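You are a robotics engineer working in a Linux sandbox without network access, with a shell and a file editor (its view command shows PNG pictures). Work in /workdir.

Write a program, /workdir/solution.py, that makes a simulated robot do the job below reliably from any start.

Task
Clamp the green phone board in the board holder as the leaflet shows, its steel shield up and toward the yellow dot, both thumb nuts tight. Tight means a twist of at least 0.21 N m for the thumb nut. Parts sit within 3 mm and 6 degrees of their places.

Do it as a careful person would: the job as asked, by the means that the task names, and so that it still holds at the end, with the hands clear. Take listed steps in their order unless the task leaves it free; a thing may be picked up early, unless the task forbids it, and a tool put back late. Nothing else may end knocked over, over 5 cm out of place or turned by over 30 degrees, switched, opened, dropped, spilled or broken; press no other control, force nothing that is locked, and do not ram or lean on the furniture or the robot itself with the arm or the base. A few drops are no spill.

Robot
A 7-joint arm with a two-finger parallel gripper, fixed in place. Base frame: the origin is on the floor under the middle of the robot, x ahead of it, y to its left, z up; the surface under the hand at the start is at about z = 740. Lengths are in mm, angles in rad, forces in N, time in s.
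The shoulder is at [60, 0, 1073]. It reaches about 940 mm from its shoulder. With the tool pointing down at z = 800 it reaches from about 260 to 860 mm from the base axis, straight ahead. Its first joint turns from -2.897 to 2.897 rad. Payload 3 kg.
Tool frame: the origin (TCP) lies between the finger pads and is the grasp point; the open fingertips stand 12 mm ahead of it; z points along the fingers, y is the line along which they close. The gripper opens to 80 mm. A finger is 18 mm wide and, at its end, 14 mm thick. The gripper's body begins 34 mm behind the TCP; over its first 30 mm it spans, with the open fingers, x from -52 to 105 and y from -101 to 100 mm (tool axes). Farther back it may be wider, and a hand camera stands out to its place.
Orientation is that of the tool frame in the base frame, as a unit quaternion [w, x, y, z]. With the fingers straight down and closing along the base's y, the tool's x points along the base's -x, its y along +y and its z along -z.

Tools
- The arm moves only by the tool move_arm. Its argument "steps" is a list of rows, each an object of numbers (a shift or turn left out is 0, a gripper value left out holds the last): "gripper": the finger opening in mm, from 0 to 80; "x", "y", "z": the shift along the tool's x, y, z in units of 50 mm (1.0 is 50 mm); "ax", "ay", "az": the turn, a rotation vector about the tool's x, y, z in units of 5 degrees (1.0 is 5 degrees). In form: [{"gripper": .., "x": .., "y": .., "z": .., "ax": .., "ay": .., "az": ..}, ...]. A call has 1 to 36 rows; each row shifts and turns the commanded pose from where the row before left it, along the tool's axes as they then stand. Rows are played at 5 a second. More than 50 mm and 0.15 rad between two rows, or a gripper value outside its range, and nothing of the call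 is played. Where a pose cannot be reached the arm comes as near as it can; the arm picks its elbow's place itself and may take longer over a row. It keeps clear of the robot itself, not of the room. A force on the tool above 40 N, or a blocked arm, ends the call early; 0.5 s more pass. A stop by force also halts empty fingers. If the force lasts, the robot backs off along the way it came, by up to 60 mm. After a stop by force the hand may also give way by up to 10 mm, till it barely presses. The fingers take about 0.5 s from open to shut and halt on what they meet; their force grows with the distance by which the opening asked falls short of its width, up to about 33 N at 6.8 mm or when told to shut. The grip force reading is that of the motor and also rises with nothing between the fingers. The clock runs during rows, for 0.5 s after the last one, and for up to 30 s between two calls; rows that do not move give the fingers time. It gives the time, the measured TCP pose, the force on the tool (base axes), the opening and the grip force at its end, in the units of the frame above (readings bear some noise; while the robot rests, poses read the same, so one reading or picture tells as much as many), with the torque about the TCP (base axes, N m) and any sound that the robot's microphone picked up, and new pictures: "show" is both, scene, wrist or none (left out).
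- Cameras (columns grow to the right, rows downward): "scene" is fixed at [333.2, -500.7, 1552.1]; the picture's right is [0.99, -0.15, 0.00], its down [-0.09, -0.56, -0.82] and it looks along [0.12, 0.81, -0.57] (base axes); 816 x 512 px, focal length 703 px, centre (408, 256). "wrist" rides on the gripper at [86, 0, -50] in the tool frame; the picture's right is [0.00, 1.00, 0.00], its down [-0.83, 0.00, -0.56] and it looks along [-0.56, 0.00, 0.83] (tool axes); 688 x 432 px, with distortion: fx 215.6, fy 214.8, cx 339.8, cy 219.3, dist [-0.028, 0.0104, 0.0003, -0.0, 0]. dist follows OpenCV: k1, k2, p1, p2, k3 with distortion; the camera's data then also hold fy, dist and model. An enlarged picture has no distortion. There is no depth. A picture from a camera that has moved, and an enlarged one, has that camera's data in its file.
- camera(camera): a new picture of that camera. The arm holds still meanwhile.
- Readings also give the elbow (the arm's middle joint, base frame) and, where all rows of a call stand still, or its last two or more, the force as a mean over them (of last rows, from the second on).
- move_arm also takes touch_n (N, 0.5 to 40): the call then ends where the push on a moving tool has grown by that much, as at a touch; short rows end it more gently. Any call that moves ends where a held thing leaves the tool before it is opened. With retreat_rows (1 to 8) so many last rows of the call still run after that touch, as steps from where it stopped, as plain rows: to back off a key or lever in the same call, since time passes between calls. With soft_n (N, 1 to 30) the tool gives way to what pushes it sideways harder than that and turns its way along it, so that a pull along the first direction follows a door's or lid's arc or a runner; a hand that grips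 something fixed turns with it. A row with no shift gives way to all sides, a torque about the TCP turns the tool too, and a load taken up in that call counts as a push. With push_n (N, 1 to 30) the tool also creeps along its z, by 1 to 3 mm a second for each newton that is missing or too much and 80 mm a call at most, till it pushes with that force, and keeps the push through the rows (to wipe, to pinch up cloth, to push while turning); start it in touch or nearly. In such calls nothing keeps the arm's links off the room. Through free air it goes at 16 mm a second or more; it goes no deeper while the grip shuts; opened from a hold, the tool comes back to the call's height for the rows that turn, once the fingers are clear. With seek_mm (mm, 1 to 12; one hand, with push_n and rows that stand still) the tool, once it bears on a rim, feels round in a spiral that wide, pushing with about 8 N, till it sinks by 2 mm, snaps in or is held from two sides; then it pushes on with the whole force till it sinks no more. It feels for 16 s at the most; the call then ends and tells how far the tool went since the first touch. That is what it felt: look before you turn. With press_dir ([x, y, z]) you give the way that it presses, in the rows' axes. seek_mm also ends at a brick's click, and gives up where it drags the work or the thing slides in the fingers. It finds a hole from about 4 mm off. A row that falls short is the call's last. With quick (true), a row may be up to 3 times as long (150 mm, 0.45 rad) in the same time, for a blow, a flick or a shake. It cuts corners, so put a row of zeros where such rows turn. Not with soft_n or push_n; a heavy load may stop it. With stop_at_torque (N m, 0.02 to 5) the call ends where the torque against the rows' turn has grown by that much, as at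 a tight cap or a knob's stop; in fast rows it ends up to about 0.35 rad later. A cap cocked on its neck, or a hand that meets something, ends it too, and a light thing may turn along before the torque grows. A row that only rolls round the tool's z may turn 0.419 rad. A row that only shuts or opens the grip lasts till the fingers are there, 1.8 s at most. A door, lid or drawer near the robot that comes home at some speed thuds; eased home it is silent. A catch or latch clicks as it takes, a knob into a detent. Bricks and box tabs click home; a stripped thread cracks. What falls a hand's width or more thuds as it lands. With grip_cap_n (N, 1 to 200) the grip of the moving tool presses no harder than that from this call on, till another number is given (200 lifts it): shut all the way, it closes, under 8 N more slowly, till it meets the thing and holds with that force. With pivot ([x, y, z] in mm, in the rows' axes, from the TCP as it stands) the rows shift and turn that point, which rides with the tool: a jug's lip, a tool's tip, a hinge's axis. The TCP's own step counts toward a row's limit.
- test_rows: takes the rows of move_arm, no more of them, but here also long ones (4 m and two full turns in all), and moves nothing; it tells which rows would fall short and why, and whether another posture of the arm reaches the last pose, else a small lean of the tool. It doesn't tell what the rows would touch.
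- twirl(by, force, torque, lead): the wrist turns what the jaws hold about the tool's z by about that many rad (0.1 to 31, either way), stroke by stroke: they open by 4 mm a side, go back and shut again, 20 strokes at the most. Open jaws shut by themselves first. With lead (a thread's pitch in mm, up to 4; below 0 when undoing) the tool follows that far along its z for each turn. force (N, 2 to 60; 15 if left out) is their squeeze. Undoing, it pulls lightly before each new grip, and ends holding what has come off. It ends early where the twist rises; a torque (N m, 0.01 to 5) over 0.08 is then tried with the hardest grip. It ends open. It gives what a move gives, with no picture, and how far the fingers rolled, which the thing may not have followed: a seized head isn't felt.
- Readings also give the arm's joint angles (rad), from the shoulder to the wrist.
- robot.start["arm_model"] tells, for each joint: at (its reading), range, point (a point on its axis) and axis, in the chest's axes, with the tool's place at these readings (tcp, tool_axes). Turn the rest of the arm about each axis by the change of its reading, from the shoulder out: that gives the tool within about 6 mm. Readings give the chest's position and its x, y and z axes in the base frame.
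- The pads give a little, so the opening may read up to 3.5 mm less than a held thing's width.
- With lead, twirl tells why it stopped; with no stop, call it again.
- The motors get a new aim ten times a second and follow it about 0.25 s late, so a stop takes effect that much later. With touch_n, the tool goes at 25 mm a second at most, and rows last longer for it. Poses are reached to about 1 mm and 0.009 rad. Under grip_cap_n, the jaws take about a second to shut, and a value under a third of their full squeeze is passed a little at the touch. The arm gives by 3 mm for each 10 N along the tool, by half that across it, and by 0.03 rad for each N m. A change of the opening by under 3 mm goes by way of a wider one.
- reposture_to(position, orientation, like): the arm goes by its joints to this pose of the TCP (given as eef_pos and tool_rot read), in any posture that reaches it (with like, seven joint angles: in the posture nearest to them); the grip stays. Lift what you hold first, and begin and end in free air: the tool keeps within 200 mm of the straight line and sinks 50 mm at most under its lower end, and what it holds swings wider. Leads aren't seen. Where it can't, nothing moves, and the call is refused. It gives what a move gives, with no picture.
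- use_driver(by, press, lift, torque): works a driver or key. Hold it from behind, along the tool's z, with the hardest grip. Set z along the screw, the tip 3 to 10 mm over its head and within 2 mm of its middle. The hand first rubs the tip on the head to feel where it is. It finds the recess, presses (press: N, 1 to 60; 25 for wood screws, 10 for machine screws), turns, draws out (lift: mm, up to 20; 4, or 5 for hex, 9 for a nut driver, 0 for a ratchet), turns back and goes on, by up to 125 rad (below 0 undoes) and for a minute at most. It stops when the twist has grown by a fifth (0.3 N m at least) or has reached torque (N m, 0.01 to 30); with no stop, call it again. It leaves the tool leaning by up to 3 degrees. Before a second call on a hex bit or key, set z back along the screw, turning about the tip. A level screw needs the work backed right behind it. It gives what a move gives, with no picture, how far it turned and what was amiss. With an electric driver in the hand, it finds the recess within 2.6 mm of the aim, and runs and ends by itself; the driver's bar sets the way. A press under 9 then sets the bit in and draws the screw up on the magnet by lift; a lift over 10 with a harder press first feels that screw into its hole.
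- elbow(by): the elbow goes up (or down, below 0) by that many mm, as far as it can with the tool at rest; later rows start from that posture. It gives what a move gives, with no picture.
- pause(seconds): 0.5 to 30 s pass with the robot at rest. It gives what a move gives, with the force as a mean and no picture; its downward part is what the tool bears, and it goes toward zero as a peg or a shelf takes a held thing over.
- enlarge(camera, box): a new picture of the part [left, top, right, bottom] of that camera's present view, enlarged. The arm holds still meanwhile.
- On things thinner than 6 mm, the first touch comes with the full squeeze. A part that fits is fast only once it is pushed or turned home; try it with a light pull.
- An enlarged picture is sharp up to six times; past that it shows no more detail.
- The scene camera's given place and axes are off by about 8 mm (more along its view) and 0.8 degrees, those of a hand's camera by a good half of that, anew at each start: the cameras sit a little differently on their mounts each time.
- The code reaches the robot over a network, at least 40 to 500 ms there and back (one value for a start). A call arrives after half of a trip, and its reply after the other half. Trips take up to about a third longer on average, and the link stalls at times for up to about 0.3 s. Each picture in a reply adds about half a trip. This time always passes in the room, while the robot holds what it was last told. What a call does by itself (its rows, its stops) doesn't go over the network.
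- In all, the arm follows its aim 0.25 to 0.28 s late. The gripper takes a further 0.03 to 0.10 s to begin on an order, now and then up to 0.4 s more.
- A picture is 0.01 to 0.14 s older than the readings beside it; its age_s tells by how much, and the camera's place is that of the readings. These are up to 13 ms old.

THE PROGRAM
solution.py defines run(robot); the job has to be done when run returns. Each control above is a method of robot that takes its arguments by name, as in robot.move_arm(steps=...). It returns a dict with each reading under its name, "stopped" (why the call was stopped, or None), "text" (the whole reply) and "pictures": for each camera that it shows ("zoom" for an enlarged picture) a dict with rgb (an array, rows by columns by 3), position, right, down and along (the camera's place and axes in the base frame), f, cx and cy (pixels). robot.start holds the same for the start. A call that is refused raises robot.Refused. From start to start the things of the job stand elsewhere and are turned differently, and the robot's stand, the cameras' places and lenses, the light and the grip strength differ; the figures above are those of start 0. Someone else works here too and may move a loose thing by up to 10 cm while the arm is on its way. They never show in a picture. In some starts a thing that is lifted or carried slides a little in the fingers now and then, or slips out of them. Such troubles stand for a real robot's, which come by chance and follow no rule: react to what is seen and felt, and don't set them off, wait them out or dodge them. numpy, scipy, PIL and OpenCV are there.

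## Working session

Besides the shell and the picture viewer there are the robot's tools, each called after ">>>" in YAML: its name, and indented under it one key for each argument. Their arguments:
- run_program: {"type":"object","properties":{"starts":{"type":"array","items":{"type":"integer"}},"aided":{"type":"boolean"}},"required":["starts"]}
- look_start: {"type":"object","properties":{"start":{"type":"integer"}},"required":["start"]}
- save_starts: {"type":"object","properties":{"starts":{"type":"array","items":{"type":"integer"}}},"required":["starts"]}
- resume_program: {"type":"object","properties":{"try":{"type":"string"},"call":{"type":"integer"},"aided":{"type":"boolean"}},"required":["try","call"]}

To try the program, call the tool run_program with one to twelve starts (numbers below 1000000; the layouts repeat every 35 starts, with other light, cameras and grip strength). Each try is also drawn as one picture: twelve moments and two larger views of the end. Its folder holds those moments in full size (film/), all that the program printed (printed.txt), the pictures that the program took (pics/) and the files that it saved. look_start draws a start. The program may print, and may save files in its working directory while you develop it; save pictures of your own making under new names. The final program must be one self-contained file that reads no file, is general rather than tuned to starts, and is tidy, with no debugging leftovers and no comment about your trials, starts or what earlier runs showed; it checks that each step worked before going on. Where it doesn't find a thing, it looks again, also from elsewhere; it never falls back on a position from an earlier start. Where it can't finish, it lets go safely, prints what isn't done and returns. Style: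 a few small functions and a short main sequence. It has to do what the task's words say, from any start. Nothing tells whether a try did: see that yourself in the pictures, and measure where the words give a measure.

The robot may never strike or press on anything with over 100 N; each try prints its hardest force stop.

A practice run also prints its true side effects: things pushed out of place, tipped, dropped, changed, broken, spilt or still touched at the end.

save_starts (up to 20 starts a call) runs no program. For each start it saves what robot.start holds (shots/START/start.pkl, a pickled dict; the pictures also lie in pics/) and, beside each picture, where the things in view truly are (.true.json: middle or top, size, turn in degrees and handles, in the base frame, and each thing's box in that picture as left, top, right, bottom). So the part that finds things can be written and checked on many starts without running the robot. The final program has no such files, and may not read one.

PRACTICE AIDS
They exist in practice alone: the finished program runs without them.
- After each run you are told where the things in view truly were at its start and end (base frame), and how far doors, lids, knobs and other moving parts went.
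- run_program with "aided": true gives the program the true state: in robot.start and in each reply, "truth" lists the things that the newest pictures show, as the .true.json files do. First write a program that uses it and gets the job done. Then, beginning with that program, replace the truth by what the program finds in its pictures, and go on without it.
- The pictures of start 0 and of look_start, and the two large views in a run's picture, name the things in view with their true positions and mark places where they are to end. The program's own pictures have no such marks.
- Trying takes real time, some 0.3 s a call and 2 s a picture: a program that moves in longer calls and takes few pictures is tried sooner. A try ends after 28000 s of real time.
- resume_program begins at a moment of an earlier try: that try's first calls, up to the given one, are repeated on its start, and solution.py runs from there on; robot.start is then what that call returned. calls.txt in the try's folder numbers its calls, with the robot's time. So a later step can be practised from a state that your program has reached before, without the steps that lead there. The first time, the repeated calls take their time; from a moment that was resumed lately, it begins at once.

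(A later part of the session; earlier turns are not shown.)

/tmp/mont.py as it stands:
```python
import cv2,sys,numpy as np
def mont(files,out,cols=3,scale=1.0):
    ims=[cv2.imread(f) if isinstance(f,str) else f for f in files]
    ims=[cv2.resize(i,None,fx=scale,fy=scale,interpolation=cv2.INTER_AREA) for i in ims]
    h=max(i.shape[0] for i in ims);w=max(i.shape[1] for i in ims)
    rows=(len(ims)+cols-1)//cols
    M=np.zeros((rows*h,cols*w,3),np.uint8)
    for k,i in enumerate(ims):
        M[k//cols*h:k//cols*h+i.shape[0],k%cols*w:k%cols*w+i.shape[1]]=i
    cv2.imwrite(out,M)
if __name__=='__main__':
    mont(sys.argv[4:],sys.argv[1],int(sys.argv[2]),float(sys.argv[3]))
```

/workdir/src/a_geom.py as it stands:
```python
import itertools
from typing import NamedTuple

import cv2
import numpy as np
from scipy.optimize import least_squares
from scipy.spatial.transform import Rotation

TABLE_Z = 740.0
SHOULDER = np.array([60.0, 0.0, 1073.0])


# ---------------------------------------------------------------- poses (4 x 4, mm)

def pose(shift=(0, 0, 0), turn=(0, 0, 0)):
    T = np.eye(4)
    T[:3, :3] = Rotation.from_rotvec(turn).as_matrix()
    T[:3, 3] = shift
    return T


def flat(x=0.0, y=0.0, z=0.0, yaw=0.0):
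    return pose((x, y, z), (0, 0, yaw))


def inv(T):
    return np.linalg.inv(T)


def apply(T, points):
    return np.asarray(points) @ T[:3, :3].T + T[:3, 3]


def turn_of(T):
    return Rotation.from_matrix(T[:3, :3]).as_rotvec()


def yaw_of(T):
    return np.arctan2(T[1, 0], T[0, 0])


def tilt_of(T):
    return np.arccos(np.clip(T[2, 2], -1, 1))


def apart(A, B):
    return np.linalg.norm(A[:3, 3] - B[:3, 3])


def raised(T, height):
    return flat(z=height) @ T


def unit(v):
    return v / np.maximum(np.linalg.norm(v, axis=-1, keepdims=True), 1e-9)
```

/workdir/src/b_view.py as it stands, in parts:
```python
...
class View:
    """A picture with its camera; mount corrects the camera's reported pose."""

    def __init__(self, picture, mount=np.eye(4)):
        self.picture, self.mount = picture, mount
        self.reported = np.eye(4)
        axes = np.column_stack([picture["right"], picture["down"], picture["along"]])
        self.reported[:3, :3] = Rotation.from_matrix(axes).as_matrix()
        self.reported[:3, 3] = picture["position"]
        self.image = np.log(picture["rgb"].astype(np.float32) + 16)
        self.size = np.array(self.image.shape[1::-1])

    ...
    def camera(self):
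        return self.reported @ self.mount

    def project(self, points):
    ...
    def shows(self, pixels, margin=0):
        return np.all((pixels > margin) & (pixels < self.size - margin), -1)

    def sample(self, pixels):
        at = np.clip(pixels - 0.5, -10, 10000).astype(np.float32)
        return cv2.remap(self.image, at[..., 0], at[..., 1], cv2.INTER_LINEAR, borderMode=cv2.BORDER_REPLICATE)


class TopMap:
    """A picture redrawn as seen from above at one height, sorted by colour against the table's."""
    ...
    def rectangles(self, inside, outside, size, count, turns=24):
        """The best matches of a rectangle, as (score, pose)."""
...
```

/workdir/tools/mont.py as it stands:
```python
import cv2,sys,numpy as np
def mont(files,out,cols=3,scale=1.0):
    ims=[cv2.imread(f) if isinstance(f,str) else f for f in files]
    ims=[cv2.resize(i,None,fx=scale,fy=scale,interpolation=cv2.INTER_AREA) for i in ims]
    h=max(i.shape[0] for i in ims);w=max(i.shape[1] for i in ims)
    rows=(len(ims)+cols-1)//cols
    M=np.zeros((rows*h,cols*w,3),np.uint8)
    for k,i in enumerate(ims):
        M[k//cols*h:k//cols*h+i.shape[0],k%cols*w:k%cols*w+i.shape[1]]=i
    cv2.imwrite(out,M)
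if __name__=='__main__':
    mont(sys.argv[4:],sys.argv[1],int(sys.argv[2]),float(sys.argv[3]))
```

View /workdir/view/a.png

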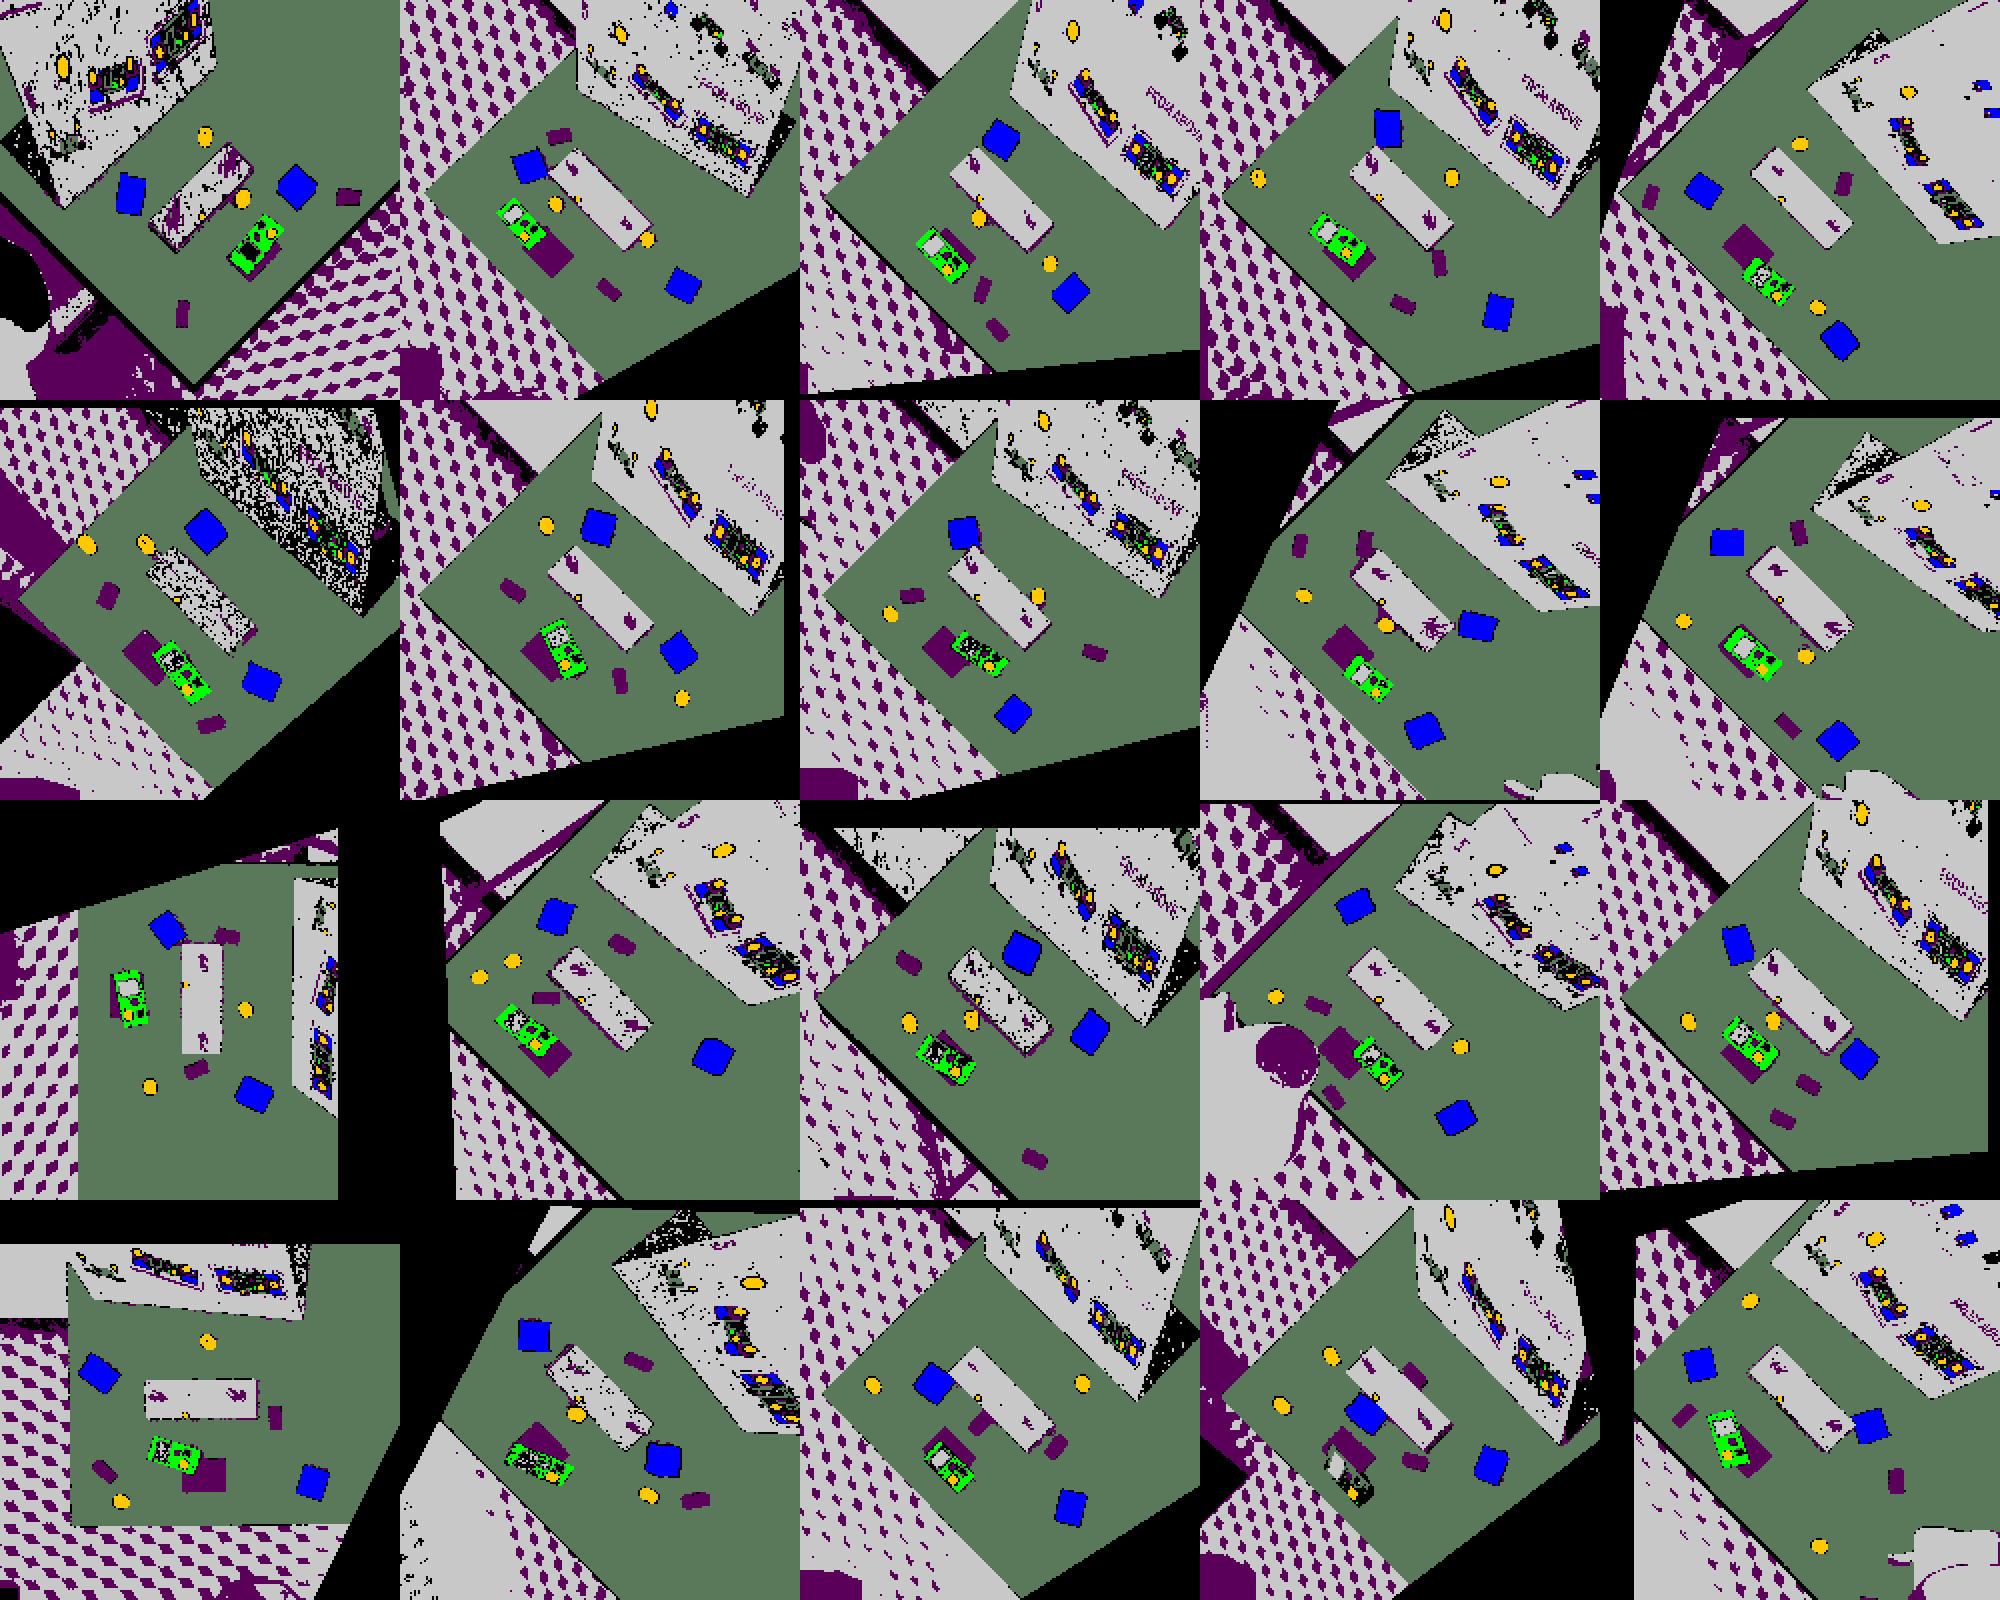

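```bash
cd /workdir; cat > src/c_shape.py <<'EOF'
# ---------------------------------------------------------------- shapes

def box(x0, x1, y0, y1, z0, z1):
    return np.array([(x0, y0), (x1, y0), (x1, y1), (x0, y1)], float), z0, z1


def polygon(x, y, radius, sides, z0, z1):
    a = (np.arange(sides) + 0.5) * 2 * np.pi / sides
    return np.column_stack([x + radius * np.cos(a), y + radius * np.sin(a)]), z0, z1


class Shape:
    """Upright convex prisms. Those in `drawn`, and the level circles, give the edges sought in pictures."""

    def __init__(self, drawn=(), plain=(), circles=(), spacing=1.5, rounding=0.5):
        self.faces = [self.planes(*prism) for prism in (*drawn, *plain)]
        edges = [self.prism_edges(*prism, spacing, rounding) for prism in drawn]
        edges += [self.circle_edges(*circle) for circle in circles]
        self.edges = np.concatenate(edges) if edges else None
        self.on_circle = np.concatenate([np.full(len(e), k >= len(drawn)) for k, e in enumerate(edges)] or [[]])
        self.skin = np.concatenate([self.prism_edges(*prism, np.ptp(prism[0]) ** 0.5 / 2, 0)[:, 0] for prism in (*drawn, *plain)])
        self.low, self.high = self.skin.min(0), self.skin.max(0)
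        self.size = self.high - self.low
        self.corners = np.array(list(itertools.product(*zip(self.low, self.high))))

    @staticmethod
    def planes(outline, z0, z1):
        along = unit(np.roll(outline, -1, 0) - outline)
        normals = np.column_stack([along[:, 1], -along[:, 0], 0 * along[:, 0]])
        return np.vstack([normals, (0, 0, 1), (0, 0, -1)]), np.r_[(normals[:, :2] * outline).sum(1), z1, -z0]

    @classmethod
    def prism_edges(cls, outline, z0, z1, spacing, rounding):
        """Rows of (point, direction, normal of one face, normal of the other)."""
        normals, rows = cls.planes(outline, z0, z1)[0], []
        for k, (a, b) in enumerate(zip(outline, np.roll(outline, -1, 0))):
            lines = [((*a, z1), (*b, z1), normals[-2]), ((*a, z0), (*b, z0), normals[-1])]
            if rounding < 1:
                lines.append(((*a, z0), (*a, z1), normals[(k - 1) % len(outline)]))
            for start, end, other in lines:
                span = np.subtract(end, start)
                length = np.linalg.norm(span)
                rows += [(start + span * s / length, span / length, normals[k], other)
                         for s in np.linspace(rounding, length - rounding, int(length / spacing) + 2)]
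        return np.array(rows)

    @staticmethod
    def circle_edges(x, y, z, radius):
        angles = np.arange(28) * 2 * np.pi / 28
        return np.array([((x + radius * c, y + radius * s, z), (-s, c, 0), (0, 0, 1), (0, 0, 1))
                         for c, s in zip(np.cos(angles), np.sin(angles))])

    def distance(self, points):
        return np.min([(points @ normals.T - offsets).max(-1) for normals, offsets in self.faces], 0)

    def hides(self, points, eye, grown):
        hidden = np.zeros(len(points), bool)
        for normals, offsets in self.faces:
            rate = (eye - points) @ normals.T
            cross = (offsets + grown - points @ normals.T) / np.where(abs(rate) < 1e-9, 1e-9, rate)
            enter, leave = np.where(rate < 0, cross, 0).max(1), np.where(rate < 0, 1, cross).min(1)
            hidden |= np.maximum(enter, 0) < np.minimum(leave, 1)
        return hidden


class Thing(NamedTuple):
    shape: Shape
    T: np.ndarray


def gap(a, b):
    """The room between two things, below zero where they overlap."""
    a_in_b = inv(b.T) @ a.T
    corners = apply(a_in_b, a.shape.corners)
    coarse = np.maximum(corners.min(0) - b.shape.high, b.shape.low - corners.max(0)).max()
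    if coarse > 20:
        return coarse
    return min(b.shape.distance(apply(a_in_b, a.shape.skin)).min(), a.shape.distance(apply(inv(a_in_b), b.shape.skin)).min())


@functools.cache
def hand_shape(opening):
    w = opening / 2
    fingers = [box(-x, x, *sorted((side * (w + y0), side * (w + y1))), z0, z1) for side in (-1, 1) for x, y0, y1, z0, z1 in
               ((9, 0, 14.7, -6, 12), (9.5, 7, 21, -15, -6), (10.5, 10, 26, -34, -15))]
    body = [box(-28, 28, -102, 102, -130, -34), box(-53, -28, -16, 16, -85, -42), box(-50, 50, -50, 50, -260, -100)]
    return Shape(plain=fingers + body), Shape(plain=fingers + body + [box(28, 106, -14, 14, -95, -35)])


BASE_HEIGHT, STUD_X, PIN_X, STUD_HEIGHT = 12.0, 72.0, 88.0, 34.0
DOT = (-30.0, -32.3, 0.0)
BASE = Shape([box(-111.3, 111.3, -39.6, 39.6, -BASE_HEIGHT, 0)],
             [polygon(side * x, 0, r, 6, 0, h) for side in (-1, 1) for x, r, h in ((STUD_X, 3.3, STUD_HEIGHT), (PIN_X, 2.8, 24))],
             [(*DOT, 5.0)] + [(x, y, 0.1, 3.0) for x in (-104, 104) for y in (-32, 32)], spacing=3, rounding=4)
BLOCK = Shape([box(-14.5, 25, -28.8, 28.8, 0, 14), box(-25, -14.5, -28.8, 28.8, 0, 12.4)],
              [box(x0, x1, *sorted((side * y, side * 28.8)), 12.4, 18) for side in (-1, 1) for x0, x1, y in ((-25, -14.5, 25.5), (-14.5, -10, 15))],
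              [(2, 0, 14, 3.35), (18, 0, 14, 2.85)])
BOARD = Shape([box(-55, 55, -25, 25, 0, 1.6), box(-41, -9, -20, 20, 1.6, 4.1), box(-0.5, 14.5, -2, 13, 1.6, 2.8),
               box(24, 38, 6, 19, 1.6, 6), box(22, 40, -20, -4, 1.6, 3.6)], spacing=2.5)
BAR = Shape([box(-24, 24, -12, 12, 0, 8)], [], [(2, 0, 8, 3.35), (18, 0, 8, 2.85)], rounding=3)
NUT = Shape([polygon(0, 0, 14, 12, 4, 14)], [polygon(0, 0, 6, 6, 0, 4)], [(0, 0, 14, 3.2)], rounding=0.9)


EOF
cat > src/d_fit.py <<'EOF'
# ---------------------------------------------------------------- fitting shapes to pictures

class Fit(NamedTuple):
    T: np.ndarray
    outline: float      # share of the visible edges that the picture shows
    circles: float      # the same for holes and marks
    mount: np.ndarray


def visible_edges(view, shape, T, others):
    eye = apply(inv(T), view.camera[:3, 3])
    points = shape.edges[:, 0]
    facing = np.einsum("nk,nfk->nf", unit(eye - points), shape.edges[:, 2:])
    keep = (facing.max(1) > 0.05) & view.shows(view.project(apply(T, points)), 4) & ~shape.hides(points, eye, -0.1)
    hand = Thing(hand_shape(view.opening)[0], view.reported @ inv(CAMERA_IN_TOOL))
    for other in (*others, hand):
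        there = inv(other.T) @ T
        keep &= ~other.shape.hides(apply(there, points), apply(there, eye), 0.4)
    return keep


def edge_candidates(view, points, directions, reach):
    """Across each projected edge point, the four best steps in colour: their offsets (mm) and strengths."""
    pixels = view.project(points)
    along = unit(view.project(points + 0.1 * directions) - pixels)
    across = along[:, ::-1] * [-1, 1]
    scale = view.picture["f"] / apply(inv(view.camera), points)[:, 2]
    step = np.maximum(reach * scale / 24, 0.3)
    line = pixels[:, None] + (np.arange(-26, 27) * step[:, None])[..., None] * across[:, None]
    half = (np.maximum(step, 0.9)[:, None] * across)[:, None]
    change = sum(view.sample(line + k * along[:, None] + half) - view.sample(line + k * along[:, None] - half) for k in (-2, -1, 0, 1, 2))
    g = np.linalg.norm(change, axis=-1) / 5
    before, middle, after = g[:, :-2], g[:, 1:-1], g[:, 2:]
    peaks = np.where((middle > before) & (middle >= after), middle, 0)
    offsets = np.arange(-25, 26) + 0.5 * (before - after) / np.minimum(before - 2 * middle + after, -1e-6)
    best = np.argsort(-peaks, axis=1)[:, :4]
    peaks = np.take_along_axis(peaks, best, 1)
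    strengths = peaks ** 2 / (peaks ** 2 + 0.07 ** 2) * (0.6 + 0.4 * peaks / (peaks[:, :1] + 1e-6))
    return pixels, across / scale[:, None], np.take_along_axis(offsets, best, 1) * (step / scale)[:, None], strengths, scale


def agreement(offsets, strengths, predicted, tolerance):
    """For each trial and edge point, the best candidate's weight and its offset."""
    weights = strengths * np.exp(-0.5 * ((offsets - predicted[..., None]) / tolerance[:, None]) ** 2)
    best = weights.argmax(-1)[..., None]
    return np.take_along_axis(weights, best, -1)[..., 0], np.take_along_axis(np.broadcast_to(offsets, weights.shape), best, -1)[..., 0]


def fit(shape, T, views, spread, reaches, others=(), mount_spread=None):
    """Moves a shape from T till its edges lie on the pictures'. spread: how far off T may be (3 shifts, 3 turns, own axes)."""
    spread = np.r_[spread, mount_spread] if mount_spread is not None else np.array(spread, float)
    mount, x, random = views[0].mount, np.zeros(len(spread)), np.random.default_rng(0)

    def placed(x):
        v = x * spread
        if len(v) > 6:
            for view in views:
                view.mount = mount @ pose(v[6:9], v[9:])
        return T @ pose(v[:3], v[3:6])

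    for level, reach in enumerate(reaches):
        rows = []
        for view in views:
            now = placed(x)
            keep = visible_edges(view, shape, now, others)
            if keep.sum() < 12:
                continue
            points = shape.edges[keep, 0]
            pixels, across, offsets, strengths, scale = edge_candidates(view, apply(now, points), shape.edges[keep, 1] @ now[:3, :3].T, reach)
            slopes = [((view.project(apply(placed(x + 0.01 * e), points)) - pixels) * across).sum(1) * 100 for e in np.eye(len(x))]
            rows.append((np.transpose(slopes), offsets, strengths, scale, shape.on_circle[keep]))
        if not rows:
            return Fit(placed(0 * x), 0.0, 0.0, mount)
        slopes, offsets, strengths, scale, on_circle = map(np.concatenate, zip(*rows))
        trials = np.zeros((1, len(x)))
        if level == 0:
            scatter = np.minimum(1, 0.4 * reach / (np.sqrt((slopes ** 2).mean(0)) + 1e-9))
            trials = np.vstack([trials, random.normal(size=(40, len(x))) * scatter])
        for share in (0.3, 0.2, 0.14, 0.1, 0.1):
            tolerance = np.maximum(share * reach, 0.8 / scale)
            weights, targets = agreement(offsets, strengths, trials @ slopes.T, tolerance)
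            trust = weights / (4 * tolerance ** 2)
            normal = (slopes.T * trust[:, None]) @ slopes + np.eye(len(x))
            trials = np.linalg.solve(normal, ((trust * targets) @ slopes - x)[..., None])[..., 0]
        best = trials[(weights.sum(1) - 0.5 * ((x + trials) ** 2).sum(1)).argmax()]
        x = x + best
    met = agreement(offsets, strengths, slopes @ best, np.maximum(0.3, 1.2 / scale))[0]
    return Fit(placed(x), met[~on_circle].sum() / max((~on_circle).sum(), 20), met[on_circle].sum() / max(on_circle.sum(), 14), views[0].mount)


EOF
python - <<'EOF'
import re
s=open('src/a_geom.py').read()
s=s.replace('import itertools\n','import functools\nimport itertools\n').replace('from scipy.optimize import least_squares\n','')
s+='''CAMERA_IN_TOOL = pose((86.2, 0, -51.6), (0, -0.597, 0)) @ flat(yaw=np.pi / 2)


'''
open('src/a_geom.py','w').write(s)
s=open('src/b_view.py').read()
s=s.replace('def __init__(self, picture, mount=np.eye(4)):\n        self.picture, self.mount = picture, mount','def __init__(self, picture, mount=np.eye(4), opening=80):\n        self.picture, self.mount, self.opening = picture, mount, opening')
open('src/b_view.py','w').write(s)
EOF
cat > tools/dbg.py <<'EOF'
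import sys,glob,pickle,json,time,os
sys.path[:0]=['/workdir/tools']
from mont import mont
_src=''.join(open(f).read() for f in sorted(glob.glob('/workdir/src/*.py')))
exec(compile(_src,'lib','exec'))
np.set_printoptions(precision=2,suppress=True,linewidth=200)
def p6(T): return np.r_[T[:3,3],np.degrees(Rotation.from_matrix(T[:3,:3]).as_euler('ZYX'))]
def draw(view,things,others=(),s=1):
    im=cv2.resize(view.picture['rgb'][...,::-1].copy(),None,fx=s,fy=s,interpolation=cv2.INTER_CUBIC)
    for shape,T in things:
        k=visible_edges(view,shape,T,others) if shape.edges is not None else None
        pts=shape.edges[k,0] if k is not None else shape.skin
        for u in view.project(apply(T,pts)):
            if abs(u).max()<5000: cv2.circle(im,(int((u[0]*s-.5)*16),int((u[1]*s-.5)*16)),14,(0,0,255),-1,cv2.LINE_AA,4)
    return im
def loadpic(path):
    j=json.load(open(path.replace('.png','.json')));j={k:(np.array(v) if isinstance(v,list) else v) for k,v in j.items()}
    j['rgb']=cv2.imread(path)[...,::-1].copy();return j
EOF
cat > /tmp/t2.py <<'EOF'
exec(open('tools/dbg.py').read())
print(CAMERA_IN_TOOL)
L=pickle.load(open('runs/003_start0/log.pkl','rb'))
V=[View(l['pic']) for l in L]
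T0=flat(396,522,752,np.radians(45))
t=time.time()
f=fit(BASE,T0,V[:8],(10,10,5,.002,.002,.05),(10,5,2.5,1.2,1.2),mount_spread=(4,4,4,.008,.008,.008))
print(time.time()-t,p6(f.T),f.outline,f.circles,f.mount[:3,3],turn_of(f.mount)*1000)
for v in V: v.mount=f.mount
for v in V[:8]:
    g=fit(BASE,f.T,[v],(3,3,.01,1e-4,1e-4,.05),(2,1.2)); h=fit(BASE,f.T,[v],(3,3,3,.05,.05,.05),(2,1.2))
    print(p6(inv(f.T)@g.T),round(g.outline,2),round(g.circles,2),p6(inv(f.T)@h.T))
ims=[draw(V[i],[(BASE,f.T)]) for i in (1,6,7)]
for sh,T,ids in ((BLOCK,flat(255,528,740,np.radians(-10)),(8,9,10,11)),(BOARD,flat(505,425,752,np.radians(51)),(12,13,14)),(NUT,flat(479,518,740,np.radians(121)),(15,16)),(BAR,flat(359,294,740,np.radians(85)),(17,18,19))):
    for i in ids:
        t=time.time()
        g=fit(sh,T,[V[i]],(3,3,.01,1e-4,1e-4,.1),(5,2,1,1)); h=fit(sh,T,[V[i]],(3,3,3,.1,.1,.1),(5,2,1,1))
        print(i,p6(g.T),round(g.outline,2),round(g.circles,2),p6(h.T),round(h.outline,2),round(h.circles,2),round(time.time()-t,2))
        ims.append(draw(V[i],[(sh,h.T)]))
mont(ims,'view/a.png',3)
EOF
python /tmp/t2.py
```

```text
[[  0.    -0.83  -0.56  86.2 ]
 [  1.     0.     0.     0.  ]
 [  0.    -0.56   0.83 -51.6 ]
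 [  0.     0.     0.     1.  ]]
0.4828159809112549 [396.34 522.47 751.94  45.05   0.06  -0.19] 0.9052980407675417 0.7634385897072012 [-1.55 -2.07 -2.61] [1.13 2.84 4.02]
[ 0.04 -0.   -0.   -0.03  0.    0.  ] 0.96 0.74 [ 0.17 -0.05 -0.18 -0.03  0.07  0.34]
[-0.03 -0.05 -0.    0.02  0.   -0.  ] 0.82 0.77 [-0.   -0.01 -0.16  0.03  0.04 -0.09]
[ 0.03 -0.03  0.   -0.03  0.   -0.  ] 0.96 0.75 [ 0.04 -0.03  0.13 -0.04  0.03 -0.24]
[ 0.14  0.03  0.    0.01  0.   -0.  ] 0.88 0.81 [ 0.43  0.19  0.21 -0.09  0.21 -0.66]
[-0.41  0.02 -0.    0.05 -0.    0.  ] 0.96 0.74 [-0.44  0.03 -0.31  0.03  0.01  0.37]
[-0.38  0.06  0.   -0.02  0.    0.  ] 0.95 0.74 [-0.39 -0.05  0.18 -0.    0.    0.83]
[ 0.    0.02  0.    0.03 -0.   -0.  ] 0.88 0.78 [-0.06 -0.07  0.12  0.04  0.01 -0.2 ]
[-0.03  0.    0.   -0.01  0.    0.  ] 0.93 0.79 [ 0.04 -0.01  0.02 -0.01  0.09  0.1 ]
8 [255.6  526.95 740.    -9.63  -0.     0.  ] 0.78 0.95 [255.45 527.03 739.18  -9.65  -0.21   0.29] 0.9 0.96 0.07
9 [256.17 526.88 740.    -9.75  -0.     0.  ] 0.84 0.98 [255.93 526.95 739.61  -9.8   -0.17   0.13] 0.89 0.99 0.07
10 [255.53 526.88 740.   -10.08   0.    -0.  ] 0.79 0.96 [255.47 527.23 738.81  -9.54   0.48  -0.06] 0.94 0.96 0.06
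11 [255.24 526.27 740.   -10.49   0.    -0.  ] 0.63 0.94 [255.43 527.49 738.5   -9.63   0.01  -0.21] 0.82 0.96 0.07
12 [505.57 424.45 752.    51.33  -0.    -0.  ] 0.69 0.0 [505.5  424.4  751.19  51.24   1.47  -0.26] 0.81 0.0 0.08
13 [506.06 424.03 752.    51.21   0.    -0.  ] 0.67 0.0 [504.84 425.25 750.14  51.55   0.37   0.46] 0.8 0.0 0.09
14 [504.39 423.19 752.    51.04   0.    -0.  ] 0.68 0.0 [505.99 425.14 750.84  51.31   0.61  -0.12] 0.87 0.0 0.07
15 [478.94 517.67 740.   120.52   0.    -0.  ] 0.73 0.81 [478.88 518.06 739.08 121.65  -1.    -0.57] 0.77 0.78 0.03
16 [479.02 516.6  740.   123.12  -0.    -0.  ] 0.58 0.91 [477.44 518.13 738.54 116.15  -0.58   0.43] 0.61 0.88 0.04
17 [358.68 292.69 740.    85.13   0.    -0.  ] 0.83 0.96 [358.66 292.77 739.02  85.19   0.14  -0.42] 0.95 0.95 0.04
18 [359.23 292.73 740.    84.89   0.     0.  ] 0.82 0.98 [358.3  292.88 739.09  85.18   0.09  -0.69] 0.93 0.98 0.04
19 [358.64 292.53 740.    84.8    0.     0.  ] 0.73 0.97 [358.89 294.46 738.24  85.05  -0.39  -0.08] 0.96 0.98 0.04
```

View /workdir/view/a.png

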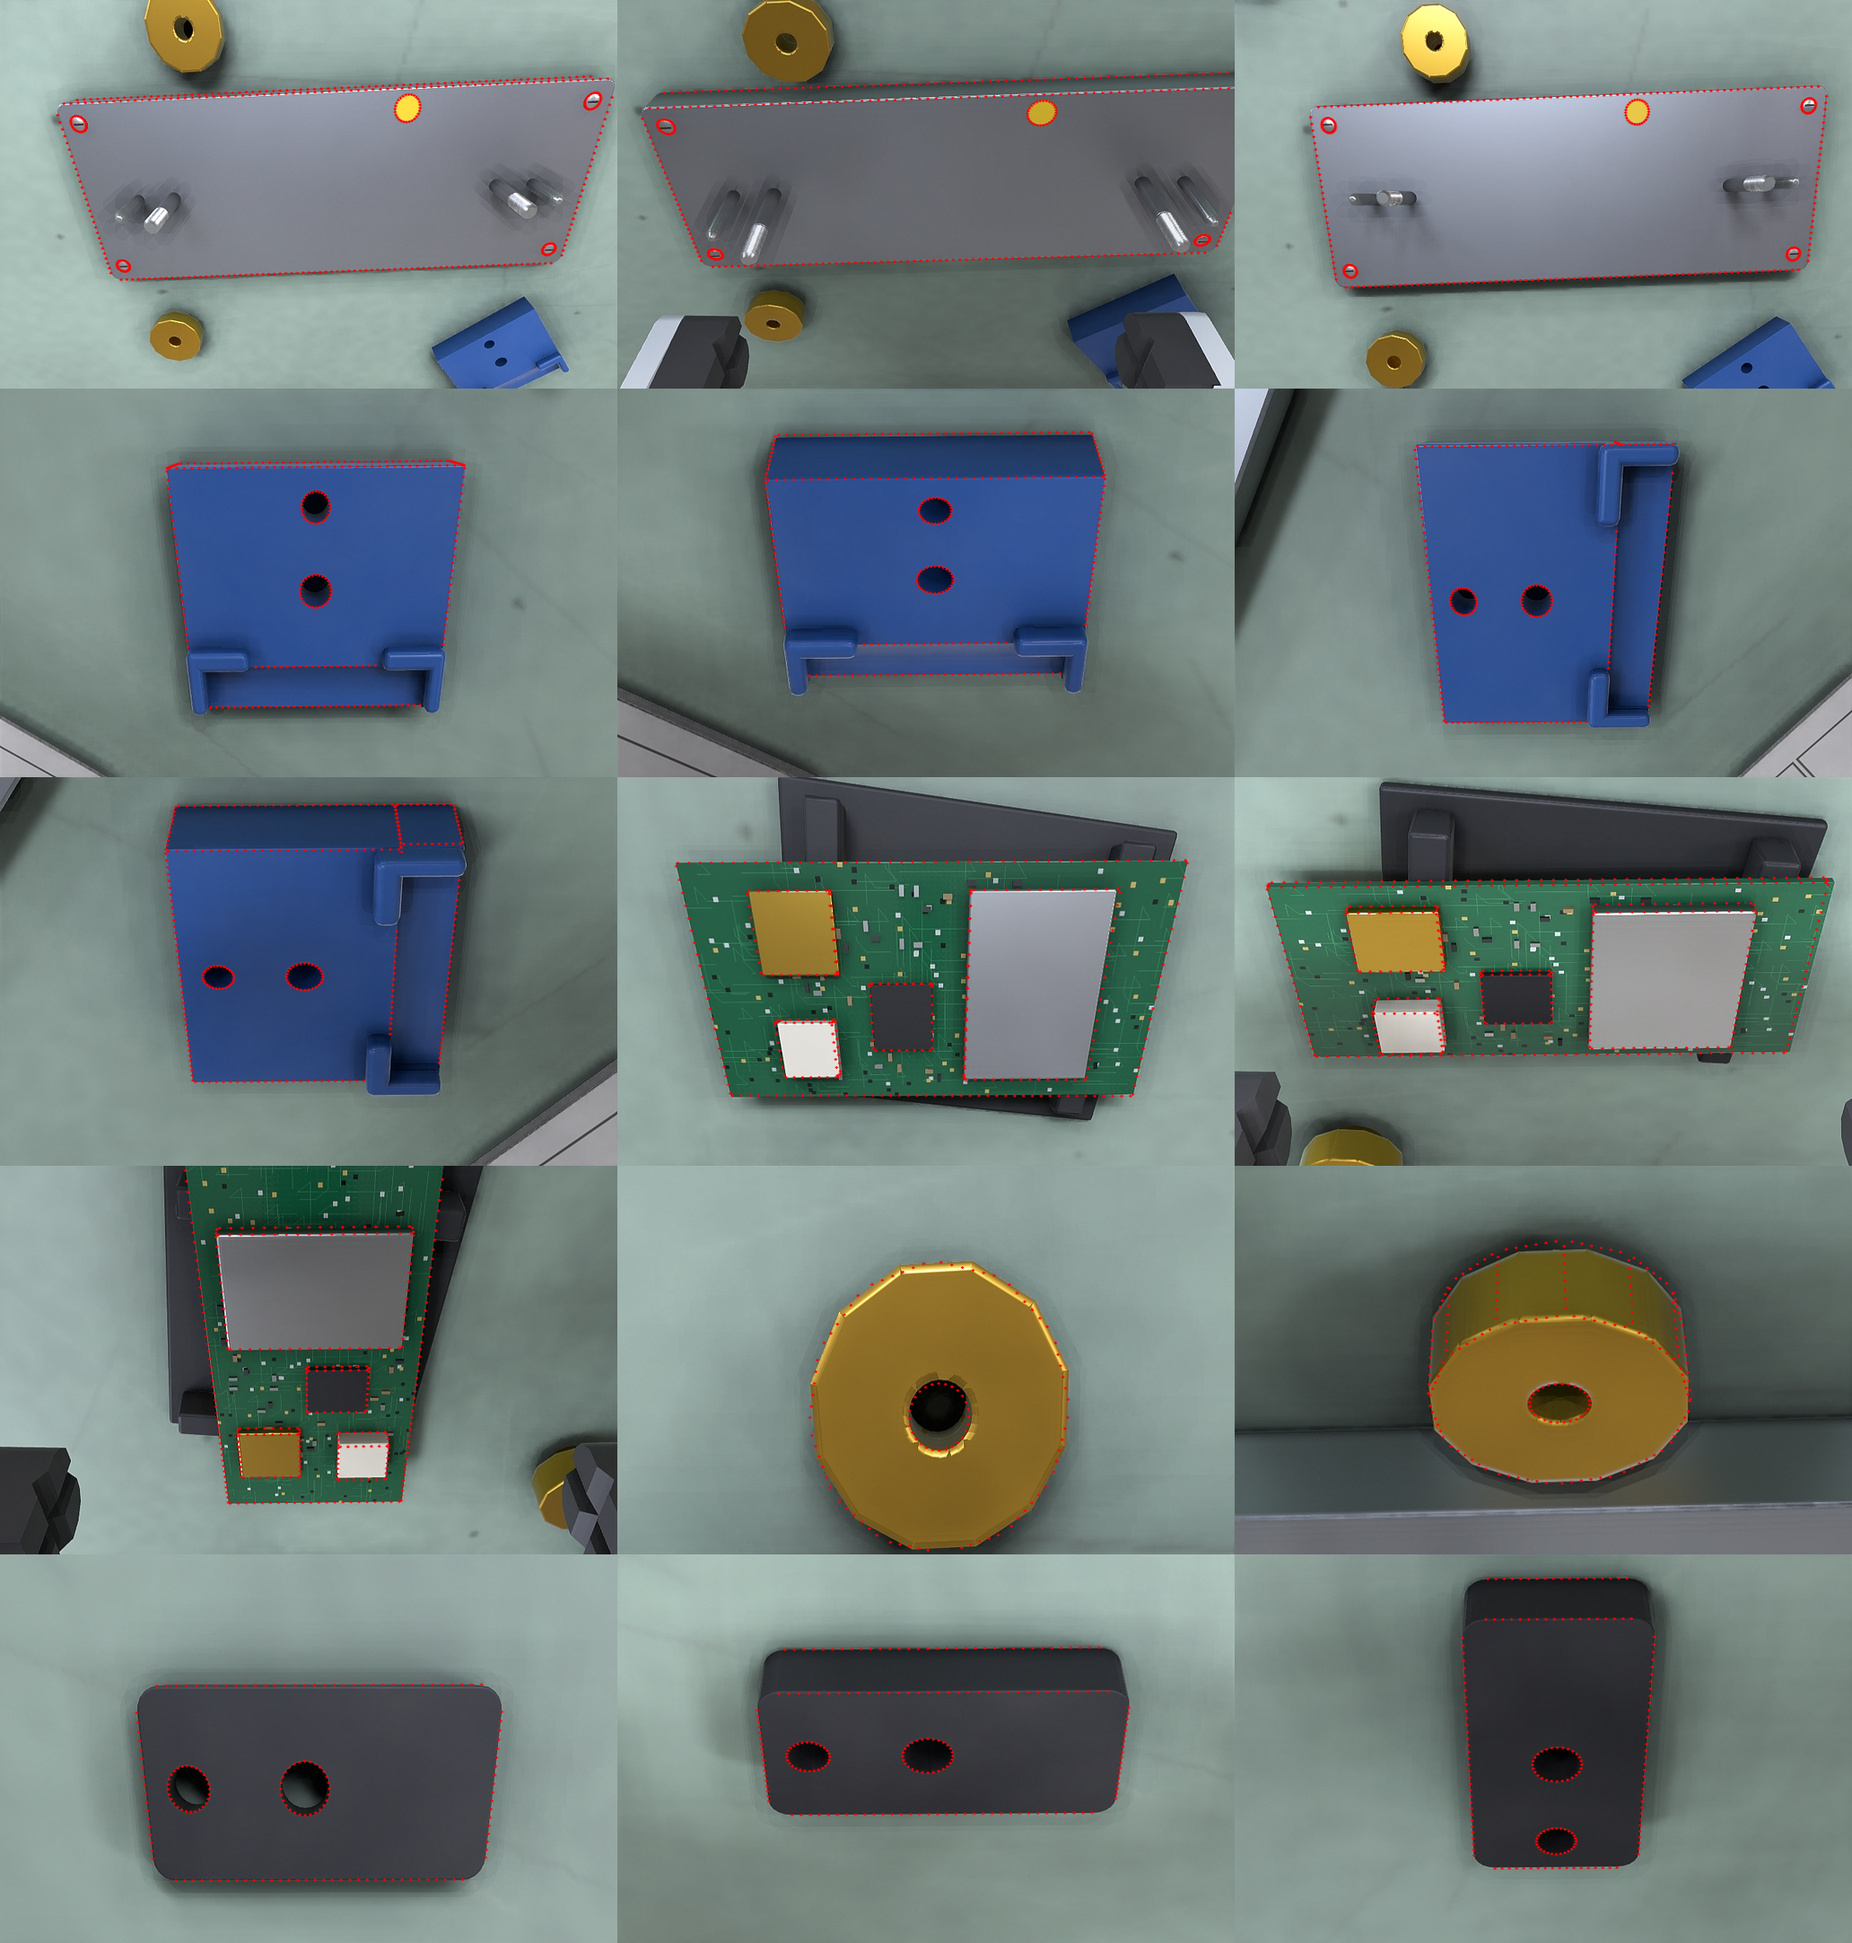

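```bash
cd /workdir; cat > src/e_arm.py <<'EOF'
# ---------------------------------------------------------------- the arm

class Trouble(Exception):
    """A step did not work out."""


def hand_pose(position, heading, pitch=0.0, roll=0.0):
    """The tool pointing down, its camera looking along heading; a pitch above zero swings the fingers toward the camera."""
    return flat(*position, heading) @ pose(turn=(0, np.pi, 0)) @ pose(turn=(0, pitch, 0)) @ pose(turn=(roll, 0, 0))


def bearing(point):
    return np.arctan2(*(point[:2] - SHOULDER[:2])[::-1])


def wrist_turn(T):
    """How far the last joint stands from the middle of its range."""
    return (yaw_of(T) - bearing(apply(T, (0, 0, -207))) - np.pi / 4) % (2 * np.pi) - np.pi


def reachable(T, spare=0.0):
    x, y, z = apply(inv(T), SHOULDER)
    return 300 < np.hypot(z + 207, np.hypot(x, y) - 88) < 713 - spare and abs(wrist_turn(T)) < 2.68


def path(A, B, step):
    """Poses on the straight way from A to B, turning the way round that the wrist allows."""
    swing = wrist_turn(B) - wrist_turn(A) + bearing(apply(B, (0, 0, -207))) - bearing(apply(A, (0, 0, -207)))
    lean = turn_of(inv(flat(yaw=swing) @ A) @ B)
    count = int(max(apart(A, B) / step, (abs(swing) + np.linalg.norm(lean)) / 0.135)) + 1
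    poses = []
    for t in np.linspace(0, 1, count + 1):
        poses.append(flat(yaw=t * swing) @ A @ pose(turn=t * lean))
        poses[-1][:3, 3] = (1 - t) * A[:3, 3] + t * B[:3, 3]
    return poses


def rows_along(poses):
    steps = [inv(a) @ b for a, b in zip(poses, poses[1:])]
    return [dict(zip(("x", "y", "z", "ax", "ay", "az"), map(float, (*s[:3, 3] / 50, *np.degrees(turn_of(s)) / 5)))) for s in steps]


class Arm:
    """The robot's calls in terms of tool poses, reckoned in the frame of the hand camera's readings."""

    def __init__(self, robot):
        self.robot, self.mount, self.offset = robot, np.eye(4), np.zeros(3)
        self.note(robot.start)

    def note(self, reply):
        w, x, y, z = reply["tool_rot"]
        self.reply, self.opening = reply, reply["gripper_width"]
        self.T = pose(reply["eef_pos"] + self.offset, Rotation.from_quat((x, y, z, w)).as_rotvec())
        return reply["stopped"]

    def play(self, rows, **options):
        """Plays rows of any number; returns why they were stopped, or None."""
        for first in range(0, len(rows), 36):
            if self.note(self.robot.move_arm(steps=rows[first:first + 36], **options)):
                return self.reply["stopped"]
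        return None

    def move(self, *targets, step=40):
        poses = [self.T]
        for target in targets:
            poses += path(poses[-1], target, step)[1:]
        stopped = self.play(rows_along(poses) + [{"z": 0.0}] * 2)
        if stopped or apart(self.T, targets[-1]) > 8:
            raise Trouble(f"the arm did not get to its pose ({stopped})")

    def feel(self, target, force, step=4):
        """Goes toward the target till something pushes back; returns how far it fell short."""
        self.play(rows_along(path(self.T, target, step)), touch_n=force)
        return apart(self.T, target)

    def grip(self, opening):
        self.play([{"gripper": float(opening)}, {"z": 0.0}])

    def look(self, points=None):
        """A picture from the hand camera, enlarged round the given points if there are any."""
        if points is None:
            picture = self.robot.camera(camera="wrist")["pictures"]["wrist"]
        else:
            lens = View(self.robot.start["pictures"]["wrist"], self.mount)
            lens.reported = self.T @ CAMERA_IN_TOOL
            pixels = np.clip(lens.project(points), 0, lens.size)
            half = max(*(np.ptp(pixels, axis=0) / lens.size / 2 + 0.012), 1 / 12) * lens.size
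            middle = np.clip((pixels.min(0) + pixels.max(0)) / 2, half, lens.size - half)
            frame = np.clip([middle - half, middle + half], 0, lens.size)
            picture = self.robot.enlarge(camera="wrist", box=[int(v) for v in frame.flat])["pictures"]["zoom"]
        view = View(picture, self.mount, round(self.opening))
        self.T = view.reported @ inv(CAMERA_IN_TOOL)
        self.offset = self.T[:3, 3] - self.reply["eef_pos"]
        return view


def viewpoint(point, heading, height, back, pitch=0.0, roll=0.0):
    """The tool pose that puts the camera so high above a point and so far back from it."""
    T = hand_pose(apply(flat(*point, heading), (-back, 0, height)), heading, pitch, roll)
    return T @ pose(-CAMERA_IN_TOOL[:3, 3])


EOF
cat > /tmp/main_gather.py <<'EOF'
import pickle
def run(robot):
    arm=Arm(robot); log=[]
    def shot(tag,pts=None):
        v=arm.look(pts); log.append(dict(tag=tag,pic=v.picture,reply={k:x for k,x in arm.reply.items() if k!='pictures'})); return v
    m=TopMap(View(robot.start['pictures']['scene']),SHOULDER,950,750,4)
    B=m.rectangles(m.masks['grey'],m.masks['table'],(222,80),1,36)[0][1]
    if (B[:2,3]-SHOULDER[:2])@B[:2,1]<0: B=B@flat(yaw=np.pi)
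    c=B[:3,3]; across=yaw_of(B)+np.pi/2
    S=viewpoint(c,across,370,110,0.26)
    up=arm.T.copy();up[2,3]=max(up[2,3],1060)
    arm.move(up,S)
    shot('survey')
    truth=robot.camera(camera='wrist')['truth']
    shot('base0',apply(B,BASE.corners*[1.2,1.5,1]))
    kinds={'jaw block':BLOCK,'clamp bar':BAR,'green phone board':BOARD,'thumb nut':NUT}
    parts=[t for t in robot.start['truth'] if t['name'] in kinds]
    for t in parts:
        shot('zoom '+t['name'],apply(flat(*t['centre'],np.radians(t['yaw'])),kinds[t['name']].corners*1.3))
    b=bearing(c)
    for h,height,back,pitch,roll in ((-1.0,200,60,0.0,0),(0.2,190,90,0.0,0.3),(1.2,210,0,0.45,0),(2.2,190,90,0.0,-0.3),(3.2,200,60,0.0,0)):
        P=viewpoint(c,b+h,height,back,pitch,roll)
        print(h,reachable(P),wrist_turn(P))
        try: arm.move(P)
        except Trouble as e: print(e)
        print(arm.reply['joint angles'],apart(arm.T,P))
        shot('cal',apply(B,BASE.corners*[1.15,1.4,1]))
    seen=set()
    for t in parts:
        p=np.array(t['centre'])
        if t['name'] in seen or np.linalg.norm(p[:2]-SHOULDER[:2])>700 or apply(inv(B),p)[1]>40: continue
        seen.add(t['name'])
        for h in (-0.8,0.8,2.6):
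            P=hand_pose(p+[0,0,70],bearing(p)+h)
            arm.move(P)
            shot('near '+t['name'],apply(flat(*p,np.radians(t['yaw'])),kinds[t['name']].corners*1.4))
    pickle.dump(dict(log=log,B=B,truth=robot.start['truth'],truth2=truth,scene=robot.start['pictures']['scene']),open('log.pkl','wb'))
EOF
cat src/*.py /tmp/main_gather.py > solution.py
```

```text
(no output)
```

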